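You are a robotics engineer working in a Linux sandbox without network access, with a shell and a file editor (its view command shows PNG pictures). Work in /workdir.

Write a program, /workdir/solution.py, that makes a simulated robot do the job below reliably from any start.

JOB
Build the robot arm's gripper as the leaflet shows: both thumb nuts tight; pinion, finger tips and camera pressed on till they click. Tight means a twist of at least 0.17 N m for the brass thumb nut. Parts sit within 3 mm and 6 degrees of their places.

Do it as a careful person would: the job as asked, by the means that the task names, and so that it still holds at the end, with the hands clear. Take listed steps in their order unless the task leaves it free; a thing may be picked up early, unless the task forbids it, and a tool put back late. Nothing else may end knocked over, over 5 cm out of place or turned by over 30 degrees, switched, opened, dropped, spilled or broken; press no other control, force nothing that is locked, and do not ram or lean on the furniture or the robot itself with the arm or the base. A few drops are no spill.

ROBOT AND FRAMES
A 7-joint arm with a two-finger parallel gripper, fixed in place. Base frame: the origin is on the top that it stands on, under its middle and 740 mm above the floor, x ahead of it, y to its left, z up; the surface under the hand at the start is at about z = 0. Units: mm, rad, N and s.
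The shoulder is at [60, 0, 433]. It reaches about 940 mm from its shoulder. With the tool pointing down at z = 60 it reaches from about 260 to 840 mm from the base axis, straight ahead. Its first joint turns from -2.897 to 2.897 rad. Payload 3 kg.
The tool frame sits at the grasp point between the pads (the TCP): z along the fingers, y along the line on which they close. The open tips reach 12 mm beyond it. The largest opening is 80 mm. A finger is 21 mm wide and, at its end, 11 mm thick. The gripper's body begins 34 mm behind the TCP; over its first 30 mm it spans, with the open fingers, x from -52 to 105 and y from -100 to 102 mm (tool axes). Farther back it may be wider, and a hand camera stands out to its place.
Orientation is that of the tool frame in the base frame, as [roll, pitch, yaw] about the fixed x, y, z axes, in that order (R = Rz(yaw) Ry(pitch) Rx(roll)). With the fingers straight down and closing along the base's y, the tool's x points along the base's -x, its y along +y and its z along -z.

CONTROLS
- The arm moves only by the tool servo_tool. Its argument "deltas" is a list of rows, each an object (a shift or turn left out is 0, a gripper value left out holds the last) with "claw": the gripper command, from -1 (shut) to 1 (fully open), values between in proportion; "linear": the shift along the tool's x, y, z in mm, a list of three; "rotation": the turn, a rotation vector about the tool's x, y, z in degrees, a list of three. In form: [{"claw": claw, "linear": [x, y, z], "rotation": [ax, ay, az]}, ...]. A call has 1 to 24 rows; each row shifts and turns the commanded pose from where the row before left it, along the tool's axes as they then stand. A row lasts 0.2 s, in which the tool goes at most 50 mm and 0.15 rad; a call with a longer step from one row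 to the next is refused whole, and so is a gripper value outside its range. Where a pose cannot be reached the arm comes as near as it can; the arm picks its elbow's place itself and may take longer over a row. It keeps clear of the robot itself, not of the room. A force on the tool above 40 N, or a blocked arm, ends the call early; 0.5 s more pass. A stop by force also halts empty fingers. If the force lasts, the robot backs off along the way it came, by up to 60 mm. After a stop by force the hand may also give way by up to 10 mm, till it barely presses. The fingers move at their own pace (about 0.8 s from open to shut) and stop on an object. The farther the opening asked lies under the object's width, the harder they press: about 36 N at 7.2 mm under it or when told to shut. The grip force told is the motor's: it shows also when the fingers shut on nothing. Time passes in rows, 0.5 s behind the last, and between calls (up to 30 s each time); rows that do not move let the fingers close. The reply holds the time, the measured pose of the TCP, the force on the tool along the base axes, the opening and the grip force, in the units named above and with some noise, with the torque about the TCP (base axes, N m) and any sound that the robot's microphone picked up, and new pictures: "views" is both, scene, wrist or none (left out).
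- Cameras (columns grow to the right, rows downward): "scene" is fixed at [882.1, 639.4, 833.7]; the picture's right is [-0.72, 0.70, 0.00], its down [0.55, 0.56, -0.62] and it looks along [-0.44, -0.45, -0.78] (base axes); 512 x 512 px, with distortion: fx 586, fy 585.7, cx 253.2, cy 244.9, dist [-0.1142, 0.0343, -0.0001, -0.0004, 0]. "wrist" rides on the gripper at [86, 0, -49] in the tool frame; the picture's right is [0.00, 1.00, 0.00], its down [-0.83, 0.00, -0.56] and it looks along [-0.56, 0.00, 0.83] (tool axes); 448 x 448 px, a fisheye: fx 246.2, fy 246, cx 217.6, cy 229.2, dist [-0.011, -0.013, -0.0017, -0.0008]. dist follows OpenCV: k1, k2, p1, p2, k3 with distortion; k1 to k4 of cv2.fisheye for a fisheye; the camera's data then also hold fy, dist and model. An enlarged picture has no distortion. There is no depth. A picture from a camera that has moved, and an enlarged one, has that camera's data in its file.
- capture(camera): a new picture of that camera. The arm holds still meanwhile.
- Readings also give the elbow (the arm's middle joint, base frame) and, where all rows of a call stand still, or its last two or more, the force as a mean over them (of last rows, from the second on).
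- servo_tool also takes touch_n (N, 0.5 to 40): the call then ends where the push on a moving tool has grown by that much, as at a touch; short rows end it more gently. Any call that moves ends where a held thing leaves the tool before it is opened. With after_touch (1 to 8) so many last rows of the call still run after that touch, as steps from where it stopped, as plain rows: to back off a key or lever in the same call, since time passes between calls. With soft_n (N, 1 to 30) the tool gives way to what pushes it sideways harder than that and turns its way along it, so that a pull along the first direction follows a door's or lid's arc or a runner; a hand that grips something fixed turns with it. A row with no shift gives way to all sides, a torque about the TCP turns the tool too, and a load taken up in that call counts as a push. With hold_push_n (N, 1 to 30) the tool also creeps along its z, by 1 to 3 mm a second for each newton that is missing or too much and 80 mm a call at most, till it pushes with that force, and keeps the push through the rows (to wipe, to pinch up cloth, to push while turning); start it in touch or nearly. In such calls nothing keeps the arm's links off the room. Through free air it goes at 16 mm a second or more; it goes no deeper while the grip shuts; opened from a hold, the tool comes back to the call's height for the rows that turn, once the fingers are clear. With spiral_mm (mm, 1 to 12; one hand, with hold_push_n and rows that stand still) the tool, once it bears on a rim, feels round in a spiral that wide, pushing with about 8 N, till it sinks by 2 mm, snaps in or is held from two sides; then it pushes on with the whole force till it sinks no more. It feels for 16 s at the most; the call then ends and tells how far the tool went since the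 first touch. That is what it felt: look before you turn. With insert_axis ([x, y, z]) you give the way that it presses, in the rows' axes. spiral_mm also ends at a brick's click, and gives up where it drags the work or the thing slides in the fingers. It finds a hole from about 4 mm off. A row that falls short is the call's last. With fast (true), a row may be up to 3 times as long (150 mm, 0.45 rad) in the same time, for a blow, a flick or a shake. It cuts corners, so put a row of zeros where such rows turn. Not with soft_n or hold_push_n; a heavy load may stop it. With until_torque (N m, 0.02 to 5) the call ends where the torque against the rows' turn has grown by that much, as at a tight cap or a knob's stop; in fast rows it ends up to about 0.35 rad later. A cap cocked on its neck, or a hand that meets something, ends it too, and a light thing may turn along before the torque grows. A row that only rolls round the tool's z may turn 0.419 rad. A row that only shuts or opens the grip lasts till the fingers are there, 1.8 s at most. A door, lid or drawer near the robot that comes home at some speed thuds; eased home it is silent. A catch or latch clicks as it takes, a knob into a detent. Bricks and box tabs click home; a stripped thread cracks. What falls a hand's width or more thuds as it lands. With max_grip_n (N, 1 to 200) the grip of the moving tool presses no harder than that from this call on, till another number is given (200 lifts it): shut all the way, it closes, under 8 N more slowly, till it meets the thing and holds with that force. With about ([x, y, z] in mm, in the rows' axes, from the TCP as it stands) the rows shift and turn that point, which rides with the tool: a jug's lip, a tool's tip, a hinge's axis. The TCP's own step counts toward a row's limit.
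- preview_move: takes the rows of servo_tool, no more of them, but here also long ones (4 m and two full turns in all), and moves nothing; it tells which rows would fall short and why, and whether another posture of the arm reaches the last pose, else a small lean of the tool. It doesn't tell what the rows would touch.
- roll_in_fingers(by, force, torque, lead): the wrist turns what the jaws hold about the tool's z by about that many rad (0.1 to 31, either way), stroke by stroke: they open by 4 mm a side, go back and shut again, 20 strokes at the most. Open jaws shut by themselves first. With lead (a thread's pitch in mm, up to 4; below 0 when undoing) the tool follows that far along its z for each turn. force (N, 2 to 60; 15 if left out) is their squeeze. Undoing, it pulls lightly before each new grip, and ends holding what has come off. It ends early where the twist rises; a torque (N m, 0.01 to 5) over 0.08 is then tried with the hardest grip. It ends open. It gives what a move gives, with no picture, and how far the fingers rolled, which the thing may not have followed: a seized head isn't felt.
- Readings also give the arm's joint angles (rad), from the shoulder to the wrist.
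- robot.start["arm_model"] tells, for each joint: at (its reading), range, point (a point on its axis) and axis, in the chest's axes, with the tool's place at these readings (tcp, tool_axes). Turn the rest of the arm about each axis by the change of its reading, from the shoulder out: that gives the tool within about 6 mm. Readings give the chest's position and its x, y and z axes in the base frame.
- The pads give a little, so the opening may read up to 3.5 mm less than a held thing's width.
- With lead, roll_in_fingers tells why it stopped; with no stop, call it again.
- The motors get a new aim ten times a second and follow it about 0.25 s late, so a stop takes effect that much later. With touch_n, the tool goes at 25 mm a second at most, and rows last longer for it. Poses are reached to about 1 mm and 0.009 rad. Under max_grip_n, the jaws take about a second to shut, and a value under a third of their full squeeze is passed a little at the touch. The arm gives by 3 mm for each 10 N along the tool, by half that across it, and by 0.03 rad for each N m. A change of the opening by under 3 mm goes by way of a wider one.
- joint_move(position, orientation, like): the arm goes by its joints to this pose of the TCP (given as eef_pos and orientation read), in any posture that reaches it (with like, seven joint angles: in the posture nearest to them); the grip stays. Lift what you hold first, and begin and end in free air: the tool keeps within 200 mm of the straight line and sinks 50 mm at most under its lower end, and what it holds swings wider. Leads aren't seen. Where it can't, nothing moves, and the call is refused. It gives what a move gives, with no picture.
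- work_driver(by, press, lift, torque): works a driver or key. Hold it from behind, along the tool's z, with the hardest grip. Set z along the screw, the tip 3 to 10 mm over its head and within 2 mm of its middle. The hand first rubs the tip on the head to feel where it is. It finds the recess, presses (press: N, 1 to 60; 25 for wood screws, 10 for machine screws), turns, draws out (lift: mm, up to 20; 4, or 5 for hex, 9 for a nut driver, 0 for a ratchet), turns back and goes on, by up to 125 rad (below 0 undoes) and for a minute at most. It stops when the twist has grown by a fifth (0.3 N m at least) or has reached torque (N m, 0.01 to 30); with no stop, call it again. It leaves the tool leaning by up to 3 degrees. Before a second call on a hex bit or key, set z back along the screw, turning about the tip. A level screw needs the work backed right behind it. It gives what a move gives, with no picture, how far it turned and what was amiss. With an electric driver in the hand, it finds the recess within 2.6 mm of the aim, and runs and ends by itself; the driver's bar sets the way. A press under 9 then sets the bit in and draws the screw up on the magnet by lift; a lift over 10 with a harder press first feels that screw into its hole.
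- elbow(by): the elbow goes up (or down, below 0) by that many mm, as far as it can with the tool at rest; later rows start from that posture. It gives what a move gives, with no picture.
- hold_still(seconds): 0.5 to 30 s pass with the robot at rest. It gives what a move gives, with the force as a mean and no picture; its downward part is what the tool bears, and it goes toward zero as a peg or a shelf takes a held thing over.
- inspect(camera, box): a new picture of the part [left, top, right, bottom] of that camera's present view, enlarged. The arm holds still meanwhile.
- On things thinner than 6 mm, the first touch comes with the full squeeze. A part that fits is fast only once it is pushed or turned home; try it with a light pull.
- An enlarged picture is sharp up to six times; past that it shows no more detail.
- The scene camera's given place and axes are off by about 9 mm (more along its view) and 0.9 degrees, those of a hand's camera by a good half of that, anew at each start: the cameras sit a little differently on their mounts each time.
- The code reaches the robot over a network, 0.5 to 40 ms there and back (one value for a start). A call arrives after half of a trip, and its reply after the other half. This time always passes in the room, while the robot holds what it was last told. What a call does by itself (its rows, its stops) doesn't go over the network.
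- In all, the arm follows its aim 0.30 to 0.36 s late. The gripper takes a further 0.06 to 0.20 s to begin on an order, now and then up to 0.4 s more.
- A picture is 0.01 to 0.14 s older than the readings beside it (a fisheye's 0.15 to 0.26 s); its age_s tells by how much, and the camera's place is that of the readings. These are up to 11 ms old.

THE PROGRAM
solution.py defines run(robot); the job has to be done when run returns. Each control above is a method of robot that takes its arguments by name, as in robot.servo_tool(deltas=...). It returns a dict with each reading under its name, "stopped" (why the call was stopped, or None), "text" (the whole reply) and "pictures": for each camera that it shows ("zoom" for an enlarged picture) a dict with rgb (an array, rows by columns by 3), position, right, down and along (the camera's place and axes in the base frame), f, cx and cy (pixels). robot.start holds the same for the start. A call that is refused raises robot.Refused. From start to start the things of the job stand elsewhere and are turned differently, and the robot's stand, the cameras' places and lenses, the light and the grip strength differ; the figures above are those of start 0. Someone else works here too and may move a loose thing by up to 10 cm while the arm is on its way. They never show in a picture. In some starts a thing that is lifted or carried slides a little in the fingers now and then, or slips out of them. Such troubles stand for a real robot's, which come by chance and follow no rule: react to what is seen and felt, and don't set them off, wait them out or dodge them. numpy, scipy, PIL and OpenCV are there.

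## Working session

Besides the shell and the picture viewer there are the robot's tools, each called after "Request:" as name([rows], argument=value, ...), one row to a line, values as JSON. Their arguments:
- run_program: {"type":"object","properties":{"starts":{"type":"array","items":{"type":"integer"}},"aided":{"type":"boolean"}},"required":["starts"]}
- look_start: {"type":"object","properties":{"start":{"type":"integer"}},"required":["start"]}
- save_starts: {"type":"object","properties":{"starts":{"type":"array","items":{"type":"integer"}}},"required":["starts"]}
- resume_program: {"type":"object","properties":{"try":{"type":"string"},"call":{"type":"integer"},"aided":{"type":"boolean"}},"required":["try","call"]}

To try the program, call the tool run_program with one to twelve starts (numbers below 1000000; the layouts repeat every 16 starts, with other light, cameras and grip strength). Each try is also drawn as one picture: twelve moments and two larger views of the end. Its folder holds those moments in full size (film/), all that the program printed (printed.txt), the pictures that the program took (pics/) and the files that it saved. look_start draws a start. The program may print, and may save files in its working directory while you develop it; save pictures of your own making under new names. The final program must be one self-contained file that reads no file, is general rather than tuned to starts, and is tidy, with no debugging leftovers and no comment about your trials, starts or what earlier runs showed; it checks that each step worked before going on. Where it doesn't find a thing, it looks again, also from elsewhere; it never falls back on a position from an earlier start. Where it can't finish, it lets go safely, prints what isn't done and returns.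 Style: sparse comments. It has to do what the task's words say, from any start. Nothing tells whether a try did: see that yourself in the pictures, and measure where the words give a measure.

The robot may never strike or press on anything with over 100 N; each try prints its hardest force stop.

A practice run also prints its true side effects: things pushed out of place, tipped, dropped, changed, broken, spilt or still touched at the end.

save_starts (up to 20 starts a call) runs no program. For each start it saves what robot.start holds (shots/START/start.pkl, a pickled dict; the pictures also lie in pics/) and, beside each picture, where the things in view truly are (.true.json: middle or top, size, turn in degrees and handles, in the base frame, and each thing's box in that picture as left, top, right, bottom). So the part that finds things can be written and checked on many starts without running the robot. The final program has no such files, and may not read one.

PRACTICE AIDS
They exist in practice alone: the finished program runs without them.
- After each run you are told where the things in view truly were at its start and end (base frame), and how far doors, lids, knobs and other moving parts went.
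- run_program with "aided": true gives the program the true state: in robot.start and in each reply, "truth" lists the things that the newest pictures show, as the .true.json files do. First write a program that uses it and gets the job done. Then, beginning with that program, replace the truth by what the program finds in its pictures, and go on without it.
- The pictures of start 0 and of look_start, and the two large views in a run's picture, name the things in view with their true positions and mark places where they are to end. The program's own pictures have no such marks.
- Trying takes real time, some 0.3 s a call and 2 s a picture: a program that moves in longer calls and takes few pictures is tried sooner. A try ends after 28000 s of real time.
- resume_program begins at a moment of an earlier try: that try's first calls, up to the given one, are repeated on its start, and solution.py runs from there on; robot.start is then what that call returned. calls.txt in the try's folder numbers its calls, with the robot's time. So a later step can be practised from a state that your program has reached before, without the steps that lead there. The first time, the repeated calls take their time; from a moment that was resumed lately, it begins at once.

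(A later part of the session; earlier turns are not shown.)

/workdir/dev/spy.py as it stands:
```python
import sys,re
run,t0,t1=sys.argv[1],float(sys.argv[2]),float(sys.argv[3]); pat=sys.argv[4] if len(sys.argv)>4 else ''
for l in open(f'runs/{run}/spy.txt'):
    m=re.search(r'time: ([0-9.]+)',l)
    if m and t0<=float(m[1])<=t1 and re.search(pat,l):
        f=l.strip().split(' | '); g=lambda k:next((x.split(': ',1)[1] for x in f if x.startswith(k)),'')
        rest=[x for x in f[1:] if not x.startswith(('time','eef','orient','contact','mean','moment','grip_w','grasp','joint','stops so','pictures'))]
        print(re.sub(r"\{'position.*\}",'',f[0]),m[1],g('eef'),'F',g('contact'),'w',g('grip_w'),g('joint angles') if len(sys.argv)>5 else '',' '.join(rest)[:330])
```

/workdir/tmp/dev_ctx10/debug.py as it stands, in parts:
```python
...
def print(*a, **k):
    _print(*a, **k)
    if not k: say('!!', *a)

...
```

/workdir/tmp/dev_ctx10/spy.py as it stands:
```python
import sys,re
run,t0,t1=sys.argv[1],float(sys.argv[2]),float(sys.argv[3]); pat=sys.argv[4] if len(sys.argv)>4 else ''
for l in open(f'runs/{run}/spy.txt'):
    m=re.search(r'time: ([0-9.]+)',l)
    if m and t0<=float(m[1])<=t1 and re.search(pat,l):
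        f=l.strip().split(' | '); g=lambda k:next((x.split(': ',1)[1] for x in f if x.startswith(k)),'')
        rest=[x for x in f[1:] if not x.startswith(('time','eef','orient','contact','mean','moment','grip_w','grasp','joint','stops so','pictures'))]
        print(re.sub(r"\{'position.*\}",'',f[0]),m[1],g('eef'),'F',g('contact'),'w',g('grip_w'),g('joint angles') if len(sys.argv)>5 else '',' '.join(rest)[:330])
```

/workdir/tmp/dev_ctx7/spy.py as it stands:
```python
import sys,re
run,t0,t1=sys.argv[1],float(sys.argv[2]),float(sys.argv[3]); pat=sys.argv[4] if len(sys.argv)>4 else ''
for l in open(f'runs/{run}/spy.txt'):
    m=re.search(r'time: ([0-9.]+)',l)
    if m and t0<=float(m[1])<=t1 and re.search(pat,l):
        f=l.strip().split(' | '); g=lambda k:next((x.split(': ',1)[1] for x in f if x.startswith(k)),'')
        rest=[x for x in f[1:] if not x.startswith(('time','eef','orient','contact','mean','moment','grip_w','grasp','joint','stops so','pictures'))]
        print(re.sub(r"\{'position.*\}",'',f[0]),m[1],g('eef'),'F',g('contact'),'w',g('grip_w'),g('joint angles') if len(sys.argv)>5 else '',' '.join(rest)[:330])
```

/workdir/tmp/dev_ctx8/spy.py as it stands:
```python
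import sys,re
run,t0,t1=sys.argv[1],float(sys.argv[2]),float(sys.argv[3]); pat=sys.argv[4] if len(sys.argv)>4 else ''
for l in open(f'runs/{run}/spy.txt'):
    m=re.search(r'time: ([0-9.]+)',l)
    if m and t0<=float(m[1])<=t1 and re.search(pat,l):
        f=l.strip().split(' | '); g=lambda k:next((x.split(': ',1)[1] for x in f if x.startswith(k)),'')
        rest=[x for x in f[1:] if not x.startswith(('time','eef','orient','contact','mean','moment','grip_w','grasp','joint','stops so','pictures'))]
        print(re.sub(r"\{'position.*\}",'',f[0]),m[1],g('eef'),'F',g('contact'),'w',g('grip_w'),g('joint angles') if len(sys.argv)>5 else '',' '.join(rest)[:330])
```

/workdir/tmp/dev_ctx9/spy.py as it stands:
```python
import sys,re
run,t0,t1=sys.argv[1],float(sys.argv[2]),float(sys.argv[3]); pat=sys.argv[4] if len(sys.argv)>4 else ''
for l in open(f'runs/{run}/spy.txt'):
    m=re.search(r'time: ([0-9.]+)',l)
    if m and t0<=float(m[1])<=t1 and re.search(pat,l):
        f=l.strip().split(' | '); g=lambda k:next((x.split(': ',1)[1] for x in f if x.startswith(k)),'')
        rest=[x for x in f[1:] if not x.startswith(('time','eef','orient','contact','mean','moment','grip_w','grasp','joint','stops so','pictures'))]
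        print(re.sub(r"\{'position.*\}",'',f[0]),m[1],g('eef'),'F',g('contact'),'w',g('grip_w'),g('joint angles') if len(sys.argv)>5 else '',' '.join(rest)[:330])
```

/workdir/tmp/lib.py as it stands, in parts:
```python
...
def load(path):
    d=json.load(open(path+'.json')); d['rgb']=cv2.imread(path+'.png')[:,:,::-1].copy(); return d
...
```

```bash
cd /workdir && cat > tmp/t28.py <<'EOF'
import pickle,sys,numpy as np
f=open(sys.argv[1]+'/log.pkl','rb'); last=None; i=0
while True:
    try: r=pickle.load(f)
    except EOFError: break
    i+=1
    t=sorted((t['name'][:3],*t['centre'][:2]) for t in r.get('truth',[]) if ('tip' in t['name'] or 'jaw' in t['name']) and t['centre'][2]>60)
    k=r.get('held',r.get('part',('',)))[0]
    if t and t!=last: print(i,list(r)[0],k,t); last=t
EOF
python3 tmp/t28.py runs/061_start133 | tail -12; sed -n '/== finger tip 2/,$p' runs/061_start133/say.txt | cut -c1-130 | grep -v "^close\|^located\|^held"; python3 dev/spy.py 061_start133 1098 1120 | cut -c1-150
```

```text
24 inhand jaw [('blu', 450.0, 152.0)]
29 inhand jaw [('blu', 452.0, 152.0)]
30 inhand jaw [('blu', 448.0, 128.0), ('blu', 452.0, 152.0)]
36 inhand bridge [('blu', 448.0, 128.0), ('blu', 451.0, 152.0)]
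67 inhand tip [('blu', 444.0, 128.0), ('blu', 453.0, 152.0)]
68 inhand tip [('blu', 444.0, 128.0), ('blu', 453.0, 152.0), ('red', 488.0, 140.0)]
72 inhand tip [('blu', 444.0, 128.0), ('blu', 453.0, 152.0), ('red', 489.0, 140.0)]
76 inhand tip [('blu', 447.0, 128.0), ('blu', 456.0, 152.0), ('red', 491.0, 140.0)]
77 inhand tip [('blu', 447.0, 128.0), ('blu', 456.0, 152.0), ('red', 412.0, 140.0), ('red', 491.0, 140.0)]
83 inhand camera [('blu', 447.0, 128.0), ('blu', 455.0, 152.0), ('red', 411.0, 140.0), ('red', 491.0, 140.0)]
== finger tip 2 1061.8
down 1076.5 [-212.5  123.6   19.5] F [-0.4 -0.4  0.6] w 33.6
INJECT drop [-33. -89.]
DROPPED 1083.8 [-212.7  123.2   39.2] F [-0.3 -0.3 -0. ] w 0.1
!! Finger tip 2: the tip slipped out of the fingers.
examined tip [237.2 263.   11.6] up [0. 0. 1.] low -0.0 0.88 3 [('tip', [237.0, 263.0, 12.0], 5.0, 0)]
CENTRED 1113.4 [-38.1  -0.   78. ] F [-1.4 -0.3  0. ] w 8.8
down 1130.3 [-212.1  123.5   18.6] F [-0.3  0.6  1.2] w 33.9
slide [ 0.  0. -0.] [0. 0. 0.] 0.0 1.0 1.0 ('true', array([ 0.1, -0.1, -0.3]), 0) 
in 1142.7 [-37.9  -0.1  96.7] F [-0.3 -0.3 -0.3] w 19.1 heard: snap stopped in row 7: the force on the tool changed by
pressed, left -0.2 1144.6 [-37.9  -0.   96.7] F [-1.9 -0.2  4.9] w 19.1
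let go 1147.9 [-37.1   0.5  96.9] F [-0.1 -0.1 -0. ] w 26.5
seated [-0.6 -0.4] 0.001 1.0 [(array([-39. ,  -0. ,  90.4]), 0.0, 0)]
== camera 1151.3
shift camera ((0, 0, 8), 0.1, 0, 0)
down 1168.8 [-161.9 -192.7   21. ] F [ 0.4 -1.3 -0.2] w 32.1
set down 1181.2 [ -75.9 -139.5   21.2] F [0.3 0.1 0.2] w 17.4 stopped in row 13: the force on the tool changed b
down 1203.9 [ -76.  -139.    26.6] F [ 0.2  0.2 -0.7] w 32.3
INJECT drop [ -3. 105.]
DROPPED 1212.0 [ -75.4 -139.3   46.9] F [ 0.  -0.  -0.2] w 0.1
!! Camera: the camera slipped out of the fingers.
examined camera [374.7   0.8  13.9] up [0. 0. 1.] low -0.0 0.81 3 [('camera', [375.0, 1.0, 14.0], 115.0, 0)]
down 1243.0 [ -76.6 -139.5   27.1] F [0.1 0.2 0.8] w 31.7
slide [ 0. -0.  0.] [ 0. -0.  0.] 0.0 0.81 0.74 ('true', array([-0.2,  0.3,  0.1]), 0) 
in 1259.8 [50.  47.1 61.5] F [-0.4 -1.3  1. ] w 16.8 stopped in row 6: the force on the tool changed by
pressed, left -0.5 1261.7 [50.2 46.8 61. ] F [ 0.5 -3.   3.8] w 16.8 heard: snap
let go 1265.2 [49.5 47.6 61. ] F [ 0.9 -1.   0.1] w 23.7
seated [ 0.  -0.2] 0.003 0.8 [(array([50.1, 47.9, 48.4]), -180.0, 0)]
FINAL ser 0.3/0/0 pin 0.3/0/0 jaw 2.6/0/0 jaw 0.8/0/0 bri 0.1/0/0 nut 0.9/0/0 nut 0.9/0/0 tip 3.0/0/0 tip 1.0/0/0 cam 0.3/0/0
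!! The gripper is built.
656 servo_tool {'max_grip_n': 200} rows=1 1102.9 [256.1, 306.4, 114.3] F [-0.3, 0.1, 0.3] w 30.0  
657 joint_move  rows=0 1107.3 [411.6, 140.1, 127.7] F [0.4, 0.2, 0.0] w 30.0  
658 servo_tool {} rows=3 1108.6 [412.0, 140.3, 116.0] F [0.1, -0.2, 0.8] w 30.0  
659 servo_tool {'touch_n': 5} rows=8 1110.8 [412.1, 140.0, 77.7] F [-0.3, 0.7, 0.4] w 30.0  
660 servo_tool {'max_grip_n': 200} rows=1 1112.1 [411.8, 140.0, 77.6] F [-2.3, -0.1, -0.2] w 8.8  
661 servo_tool {} rows=3 1113.4 [411.9, 140.0, 77.6] F [-1.9, 0.2, 0.0] w 8.8  
662 servo_tool {'max_grip_n': 200} rows=1 1114.5 [411.9, 140.0, 77.6] F [0.1, 0.7, 0.4] w 30.2  
663 servo_tool {} rows=4 1116.0 [411.5, 139.8, 132.5] F [0.1, 0.7, 0.4] w 30.2  
664 servo_tool {'max_grip_n': 200} rows=1 1117.1 [411.6, 139.9, 132.5] F [0.2, -0.1, 0.6] w 33.9  
665 joint_move  rows=0 1119.6 [236.3, 262.9, 115.3] F [1.1, -0.1, -1.0] w 33.9  
```

```bash
cd /workdir; ls; ls dev; wc -l dev/*.py; ls runs | tail -15
```

```text
dev
pics
runs
shots
solution.py
start0
tmp
arm.py
ba0.py
base.py
build.sh
dbg.py
debug.py
dry.sh
ed.py
exp_arm.py
exp_blind.py
exp_faults.py
exp_mast.py
exp_roll.py
exp_servo.py
exp_snap.py
exp_tight.py
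exp_topple.py
fake.py
final.py
geo.py
geo_old.py
house.pkl
job0.py
job1.py
layouts.pkl
mk_layouts.py
models.py
models_old.py
mont.py
plan.py
rep.py
rep.sh
show.py
show2.py
show3.py
sight.py
spy.py
spy_run.py
t_dry.py
t_exam.py
t_exam2.py
t_exam3.py
t_fit.py
t_hand.py
t_house.py
t_parts.py
t_pick.py
t_plan.py
t_sc2.py
t_sc3.py
t_scene.py
t_slide.py
t_steps.py
t_survey.py
t_view.py
t_wr.py
tri.py
views10.pkl
views4.pkl
views7.pkl
views8.pkl
   299 dev/arm.py
    28 dev/ba0.py
    54 dev/base.py
    61 dev/dbg.py
    57 dev/debug.py
     2 dev/ed.py
    56 dev/exp_arm.py
     9 dev/exp_blind.py
    33 dev/exp_faults.py
    29 dev/exp_mast.py
    15 dev/exp_roll.py
    40 dev/exp_servo.py
    27 dev/exp_snap.py
    20 dev/exp_tight.py
    33 dev/exp_topple.py
    27 dev/fake.py
    26 dev/final.py
   322 dev/geo.py
   270 dev/geo_old.py
   246 dev/job0.py
   408 dev/job1.py
    25 dev/mk_layouts.py
   128 dev/models.py
    47 dev/models_old.py
    10 dev/mont.py
   214 dev/plan.py
    19 dev/rep.py
    11 dev/show.py
    13 dev/show2.py
    13 dev/show3.py
   426 dev/sight.py
     8 dev/spy.py
    19 dev/spy_run.py
    70 dev/t_dry.py
    20 dev/t_exam.py
    11 dev/t_exam2.py
    14 dev/t_exam3.py
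    17 dev/t_fit.py
    19 dev/t_hand.py
    21 dev/t_house.py
    58 dev/t_parts.py
    12 dev/t_pick.py
    24 dev/t_plan.py
     8 dev/t_sc2.py
    12 dev/t_sc3.py
    28 dev/t_scene.py
    14 dev/t_slide.py
    16 dev/t_steps.py
    32 dev/t_survey.py
    17 dev/t_view.py
    21 dev/t_wr.py
    15 dev/tri.py
  3424 total
059_start309
059_start311
059_start319
060_start300
060_start303
060_start325
060_start329
061_start132
061_start133
061_start134
061_start135
061_start136
061_start337
061_start339
061_start346
```

```bash
cd /workdir; cat dev/job1.py
```

```text
# ---------------------------------------------------------------- taking up and setting down

class Astray(Exception):
    """A part is not where, or not held how, it was taken to be."""


class Handler(Scout):
    def __init__(self, robot):
        super().__init__(robot)
        self.first_sight = self.held_width = None
        self.failed_grips = []

    def seat_for(self, kind):
        """The place that the next part of the kind goes to."""
        step = next(step for step in STEPS[len(self.room.fitted):] + STEPS if step.kind == kind)
        return self.room.housing.pose @ step.seat

    def pick(self, part, grip, opening):
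        """Takes the part up; False if the hand cannot get to it."""
        arm = self.arm
        if any(np.allclose(part.pose @ grip.pose, T, atol=(0.1, 0.1, 0.1, 3)) for T in self.failed_grips):
            return False
        arm.grip(opening)
        if not self.travel(backed(part.pose @ grip.pose, grip.depth + 20)):
            return False
        self.confirm(part)
        T = part.pose @ grip.pose
        if arm.move(backed(T, grip.depth + 5), 5, touch_n=6):
            arm.settle(backed(T, grip.depth + 5))
            arm.move(T, 5, touch_n=5)
        self.say('down')
        if np.linalg.norm((arm.pose - T)[:3, 3]) < 4:
            arm.grip(0)
        if not grip.width - 4 < arm.width < max(grip.width, grip.span) + 1.5:
            self.say('missed')
            arm.grip(opening)
            arm.move(backed(T, grip.depth + 20), 15)
            self.upset.add(part.kind)
            self.failed_grips.append(T)
            raise Astray(f'the fingers did not close on the {part.kind}')
        self.room.forget(part)
        self.held_width = min(arm.width, grip.width)
        self.size_up(part, grip)
        arm.move(shifted(backed(arm.aim, 15), 5 * UP), 10)
        self.check_hold()
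        return True

    def confirm(self, part):
        """A last look at the part before the fingers go down on it."""
        view, hiding = self.arm.look(part.middle, part.radius + 12), self.room.blocks()
        if behind(view.pose[:3, 3], part.points[::10], hiding).mean() < 0.6:
            now = refine(view, part, hiding, (20, 12, 8, 5, 3, 3))
            DEBUG(close=view, part=now)
            say('close', (now.middle - part.middle)[:2].round(1), rotation_between(part.pose, now.pose)[2].round(3), round(now.score, 2))
            if now.score < (0.5 if part.upright else 0.3) or np.linalg.norm(now.middle - part.middle) > 4:
                raise Astray(f'the {part.kind} is not where it was seen')
            part.pose = right_way_round([view], now).pose
            if part.pose is not now.pose:
                raise Astray(f'the {part.kind} lies the other way round')

    def size_up(self, part, grip):
        """Works out how the part sits in the fingers, which have centred it and turned it square."""
        arm = self.arm
        miss = inverse(arm.pose) @ part.pose @ grip.pose
        pitch = turn(rotation_between(np.eye(4), miss) * (0, 1, 0))
        self.grip, self.held = grip, Thing(part.kind, frame(miss[:3, 3] * (1, 0, 1), pitch) @ inverse(grip.square))
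        if grip not in GRIPS[part.kind]:
            return
        view = self.look_at_held()
        seen = find_held(view, self.held, (3, 0.5, 0.1, 0.001, 0.001, 0.03))
        DEBUG(inhand=view, held=self.held, seen=seen, truth=list(TRUTH))
        say('held', (self.held.pose @ grip.square)[:3, 3].round(1), (seen.pose @ inverse(self.held.pose))[:3, 3].round(1), round(seen.score, 2), 'w', arm.width, round(grip.width, 1), true_in_hand(self))
        pushed = (seen.pose @ inverse(self.held.pose))[0, 3]
        if seen.score > 0.5 and abs(pushed) > 1.3:
            self.held.pose[0, 3] += pushed
        self.first_sight = max(find_held(view, self.held, (3, 0.5, 3, 0.01, 0.08, 0.02)), seen, key=lambda fit: fit.score)

    def look_at_held(self):
        view = self.arm.look(apply(self.arm.pose, self.held.middle), self.held.radius + 10)
        alike = [thing for thing in self.room.things() if thing.kind == self.held.kind and view.depth(thing.points).min() > 20]
        view.hand += [(solid, thing.pose) for thing in alike for solid in SOLIDS[thing.kind]]
        return view

    def note_sliding(self):
        """Looks whether the part has slid in the fingers; False if its pose there is no longer known."""
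        if not self.first_sight:
            return False
        view = self.look_at_held()
        slide, matched = find_slide(view, self.first_sight)
        moved = np.linalg.norm(apply(slide, self.held.points) - self.held.points, axis=1).max()
        DEBUG(inhand=view, held=self.first_sight, slide=slide, truth=list(TRUTH))
        say('slide', slide[:3, 3].round(1), rotation_between(np.eye(4), slide).round(3), round(moved, 1), round(self.first_sight.score, 2), round(matched, 2), true_in_hand(self), 'SLID' if moved > 1.2 or matched < 0.35 else '')
        if moved > 1.2:
            self.held.pose, self.first_sight.pose = slide @ self.held.pose, slide @ self.first_sight.pose
        return matched > max(0.35, 0.55 * self.first_sight.score)

    def check_hold(self):
        """Notes where the part has fallen, or that it now hangs by a thinner end."""
        arm, kind = self.arm, self.held.kind
        if arm.width > self.held_width - 3.5 and not self.empty_handed():
            return
        arm.grip(0)
        if self.empty_handed():
            self.say('DROPPED')
            place, self.held = apply(arm.pose, self.held.middle), None
            points = self.room.points()
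            floor = points[np.linalg.norm((points - place)[:, :2], axis=1) < 8, 2].max(initial=0)
            self.expect(Thing(kind, shifted(turned_poses(kind, place)[0], floor * UP)))
            raise Astray(f'the {kind} slipped out of the fingers')
        self.say('HANGS')
        self.held.pose = shifted(self.held.pose, (0, 0, max(4 - self.held.points[:, 2].min(), 0)))
        self.held_width, self.first_sight = arm.width, None
        self.upset.add(kind)

    def expect(self, part):
        """Notes a part that may have tumbled, to be looked for first and with care."""
        part.score = 2.0
        self.room.loose.append(part)
        self.upset.add(part.kind)

    def carry(self, where, height):
        """Brings the held part to that height over its place; False if there is no way."""
        reached = self.travel(shifted(where @ inverse(self.held.pose), height * UP))
        self.check_hold()
        return reached

    def put_aside(self, lie=None, last_resort=()):
        """Sets the held part down on bare table, and tells where."""
        arm, part = self.arm, Thing(self.held.kind, self.arm.pose @ self.held.pose)
        grip = Grip(part.kind, self.grip.pose, inverse(self.held.pose))
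        places = chain(islice(free_places(self.room, part, grip, self.seat_for(part.kind), lie), 8), last_resort)
        there = next((there for there in places if self.carry(there, 25)), None)
        if there is None:
            raise GiveUp(f'there is no place to set the {part.kind} down')
        arm.move(shifted(there @ inverse(self.held.pose), -8 * UP), 2.5, touch_n=3)
        self.say('set down')
        self.check_hold()
        arm.ease_off()
        arm.grip(self.grip.release(lie is not None))
        self.held, part.pose = None, there
        if lie is None:
            self.room.loose.append(part)
        else:
            self.expect(part)
        arm.move(backed(arm.aim, self.grip.depth + 20), 15)
        return there

    def shift(self, part):
        """Moves an awkwardly placed part into the open, or turns a toppled one toward upright; False if it is boxed in."""
        points, seat = self.room.points(without=part), self.seat_for(part.kind)
        ways = ((*way, None) for way in shifting_grips(points, part)) if part.upright else righting_grips(points, part)
        for grip, opening, lie in islice(ways, 15):
            say('shift', part.kind, grip.note)
            if next(free_places(self.room, part, grip, seat, lie), None) is not None and self.pick(part, grip, opening):
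                if self.put_aside(lie, [part.pose]) is part.pose:
                    self.failed_grips.append(part.pose @ grip.pose)
                return True
        return False

    def make_room(self, part):
        """Moves away the nearest loose neighbour that can be moved; False if there is none."""
        surface_of = cKDTree(part.points)
        gaps = {other: surface_of.query(other.points)[0].min() for other in self.room.loose if other is not part}
        for other in sorted(gaps, key=gaps.get)[:3]:
            neighbour = gaps[other] < 65 and self.measure(other)
            say('make room', other.kind, round(gaps[other]), bool(neighbour))
            if neighbour and self.shift(neighbour):
                return True
        return False


# ---------------------------------------------------------------- the job

CLICKING = ('pinion', 'tip', 'camera')
PITCH = 1.0  # mm a turn
TIGHT = 0.17  # N m


class Builder(Handler):
    def __init__(self, robot):
        super().__init__(robot)
        self.shortfalls = []

    def build(self):
        self.take_stock()
        say([(p.kind[:3], *p.middle[:2].round().astype(int).tolist()) for p in self.room.loose])
        self.clear_surroundings()
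        for step in STEPS:
            self.fit(step)

    def clear_surroundings(self):
        """Moves parts off the housing that the growing assembly would shut in."""
        housing = self.room.housing
        for kind, index in {step.kind: index for index, step in enumerate(STEPS)}.items():
            points = np.concatenate([housing.points, *[Thing(s.kind, housing.pose @ s.seat).points for s in STEPS[:index]]])
            for part in [p for p in self.room.loose if p.kind == kind and np.linalg.norm(p.middle - housing.middle) < 160]:
                if index and not any(shifting_grips(points, part, 0.7)):
                    try:
                        part = self.measure(part)
                        if part:
                            self.shift(part)
                    except Astray as trouble:
                        print(f'Making room: {trouble}.')

    def fit(self, step):
        seat = self.seat_for(step.kind)
        say('==', step.name, self.arm.reply['time'])
        troubled = False
        for _ in range(14):
            try:
                if self.held:
                    self.put_aside()
                part = self.locate(step.kind)
                if troubled and step.jaw:
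                    troubled = not self.centre_jaw(step.jaw)
                grips = fitting_grips(self.room.points(without=part), part, seat, wrist_turn(self.arm.aim)) if part.upright else []
                for grip, opening, turned in grips[:3]:
                    if self.pick(part, grip, opening):
                        return self.install(step, turned)
                if not self.shift(part) and not self.make_room(part):
                    self.doubted.append(part)
                    self.failed_grips.clear()
                    raise Astray(f'the hand cannot get at the {part.kind}')
            except Astray as trouble:
                print(f'{step.name.capitalize()}: {trouble}.')
                troubled = True
        raise GiveUp(f'the {step.name} could not be fitted')

    def install(self, step, seat):
        arm, room = self.arm, self.room
        if step.kind == 'nut':
            seat = seat @ flat(0, 0, 0, 2.8 - wrist_turn(seat @ inverse(self.held.pose)))
        top = max(thing.points[:, 2].max() for thing in (room.housing, *room.fitted))
        if not self.carry(seat, top + 14 - seat[2, 3]):
            raise Astray('the hand cannot bring it to its place')
        if not any(self.insert(step, seat) for _ in range(3)):
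            self.upset.add(step.kind)
            raise Astray('it does not go in')
        home, self.held = seat @ inverse(self.held.pose), None
        if step.kind == 'nut':
            self.screw_down(step, np.r_[seat[:2, 3], home[2, 3]])
        arm.grip(self.grip.width + 6)
        arm.move(raised(arm.aim, top + 45), 15)
        part = Thing(step.kind, seat)
        seen = self.glance(part)
        if step.kind in ('jaw', 'tip') and abs(apply(inverse(seat), seen.pose[:3, 3])[0]) > 2:
            self.centre_jaw(np.sign(step.seat[0, 3]))
            seen = self.glance(part)
        if step.kind in CLICKING and not arm.clicked:
            self.expect(part)
            raise Astray('its catch has let go')
        if not self.is_seated(part, seen):
            self.upset.add(step.kind)
            raise Astray('it is not seen in its place')
        room.fitted.append(part)

    def insert(self, step, seat):
        """Lowers the held part onto its guide and presses it home; False, with the part lifted off, if it sticks."""
        arm = self.arm
        arm.move(shifted(seat @ inverse(self.held.pose), (step.entry + 8) * UP), 15, rest=2, touch_n=8)
        self.check_hold()
        known = self.note_sliding()
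        P = seat @ inverse(self.held.pose)
        if not known or np.linalg.norm(lean_of(P)) > 0.12 or clearance(P, hand_blocks(self.grip.width + 6), self.room.points()) < 0.3:
            raise Astray('it does not sit right in the fingers')
        over = shifted(P, (step.entry + 4) * UP)
        arm.settle(over)
        arm.clicked = False
        arm.move(shifted(P, -1.5 * UP), 3, touch_n=4)
        self.say('in')
        self.check_hold()
        arm.press(5)
        self.say(f'pressed, left {(arm.pose - P)[2, 3]:.1f}')
        if (arm.pose - P)[2, 3] > step.entry - 2.5 and step.kind != 'pinion':
            arm.press(10, spiral_mm=3)
            self.say(f'SPIRAL, left {(arm.pose - P)[2, 3]:.1f}')
        if step.kind != 'nut' and not arm.clicked and (arm.pose - P)[2, 3] > 1.5:
            arm.press(10, rows=12)
            self.say(f'pressed 10, left {(arm.pose - P)[2, 3]:.1f}')
        left = (arm.pose - P)[2, 3]
        arm.ease_off()
        self.check_hold()
        if self.click_home(P) if step.kind in CLICKING else left < (step.entry - 2.5 if step.kind == 'nut' else 2):
            return True
        arm.move(raised(arm.aim, over[2, 3] + 4), 5, touch_n=15)
        return False

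    def click_home(self, P):
        """Pushes the held part home briskly till its catch is heard to take, and lets go if the catch then holds."""
        arm = self.arm
        for _ in range(7):
            if arm.clicked:
                arm.grip(self.grip.width + 6)
                self.say('let go')
                if arm.clicked:
                    return True
                arm.grip(0)
            if (arm.pose - P)[2, 3] > 3:
                break
            arm.move(shifted(arm.aim, 4.5 * UP), 3, rest=2)
            arm.move(shifted(arm.aim, -7.5 * UP), 3, rest=2)
            self.say('brisk')
            arm.ease_off()
        return arm.clicked

    def screw_down(self, step, home):
        """Runs the nut down, stroke by stroke, with a light grip that slips once it bears; then tightens it."""
        arm = self.arm
        first, last = arm.chain.limits[:, 6] + (0.3, -0.25)
        place, peaks = np.r_[home[:2], arm.pose[2, 3]], []
        for _ in range(20):
            arm.grip(0, 10)
            if arm.width < self.held_width - 4.5:
                self.upset.add(step.kind)
                raise Astray('it has left its stud')
            place[2] = max(place[2] - PITCH * (last - arm.angles[6]) / (2 * np.pi), home[2])
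            arm.spin(last, place)
            bears = arm.twist > 0.06 and place[2] < home[2] + 2
            self.say(f'stroke {arm.twist:.2f}')
            arm.grip(self.grip.width + 6)
            arm.spin(first, place)
            if bears or place[2] == home[2]:
                peaks.append(self.tighten(place))
                if peaks[-1] > TIGHT + 0.015:
                    return
                if sum(peak > 0.12 for peak in peaks) > 2:
                    self.shortfalls.append(f'The {step.name} is tight only to about {max(peaks):.2f} N m.')
                    return
        raise GiveUp(f'the {step.name} does not run down')

    def tighten(self, place):
        """Turns on with a firm grip till the nut is well tight or the fingers slip; the highest twist felt."""
        arm, twists, peak = self.arm, [], 0.0
        arm.grip(0, 32)
        while len(twists) < (24 if peak > 0.08 else 10) and peak < TIGHT + 0.07:
            arm.spin(arm.angles[6] + 0.06, place)
            twists.append(arm.twist)
            peak = max(peak, sum(twists[-3:]) / 3)
        self.say(f'tight {peak:.3f} {arm.reply["grasp_force"]} {twists}')
        arm.grip(self.grip.width + 6)
        return peak

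    def centre_jaw(self, side):
        """Slides a jaw along its track to its place, with the fingers shut on its post; False if there is no room."""
        arm = self.arm
        poses = [self.room.housing.pose @ frame((side * JAW_POST, 0, POST_TOP + 18.5), down(yaw)) for yaw in (np.pi / 2, -np.pi / 2)]
        arm.grip(30)
        for T in sorted(poses, key=lambda T: abs(wrist_turn(T) - wrist_turn(arm.aim))):
            if in_reach(T) and self.gauge()(T) > 1 and self.travel(backed(T, 50)):
                arm.settle(backed(T, 38))
                reached = arm.move(T, 5, touch_n=5)
                if reached:
                    arm.grip(0)
                    arm.settle(T)
                    self.say('CENTRED')
                    arm.grip(30)
                arm.move(backed(T, 55), 15)
                return reached
        return False

    def glance(self, part):
        """The part as one picture shows it near its place."""
        view = self.arm.look(part.middle, part.radius + 15)
        seen = refine(view, part, [block for thing in self.room.fitted for block in thing.blocks], (12, 8, 5, 3, 3))
        DEBUG(after=view, fixed=[seen])
        say('seated', (seen.middle - part.middle)[:2].round(1), rotation_between(part.pose, seen.pose)[2].round(3), round(seen.score, 2), true_on_housing(self, part))
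        return right_way_round([view], seen)

    def is_seated(self, part, seen):
        """Whether the part shows in its place: at a glance, or else from several sides."""
        if part.kind == 'nut' or seen.score > 0.4 and seen.coincides(part):
            return True
        self.room.loose.append(part)
        seen = self.examine(part)
        if seen and seen.coincides(part):
            self.room.forget(seen)
            return True
        return False

    def withdraw(self):
        """Sets down what is still held and takes the hand clear of the work."""
        arm = self.arm
        if self.held:
            with suppress(GiveUp, Astray):
                self.put_aside()
        if self.held:
            arm.move(shifted(arm.aim, -arm.pose[2, 3] * UP), 5, touch_n=3)
            arm.grip(self.grip.width + 12)
            self.held = None
            arm.move(backed(arm.aim, 40), 5, touch_n=10)
        with suppress(GiveUp):
            if not self.travel(raised(arm.aim, 220)):
                arm.move(backed(arm.aim, 40), 5, touch_n=10)


def run(robot):
    builder = Builder(robot)
    try:
        builder.build()
    except (GiveUp, robot.Refused) as why:
        print(f'Stopped: {why}.')
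    builder.withdraw()
    left = [step.name for step in STEPS[len(builder.room.fitted):]]
    if left:
        builder.shortfalls.append(f'Not fitted: {", ".join(left)}.')
    print(' '.join(builder.shortfalls) or 'The gripper is built.')
```

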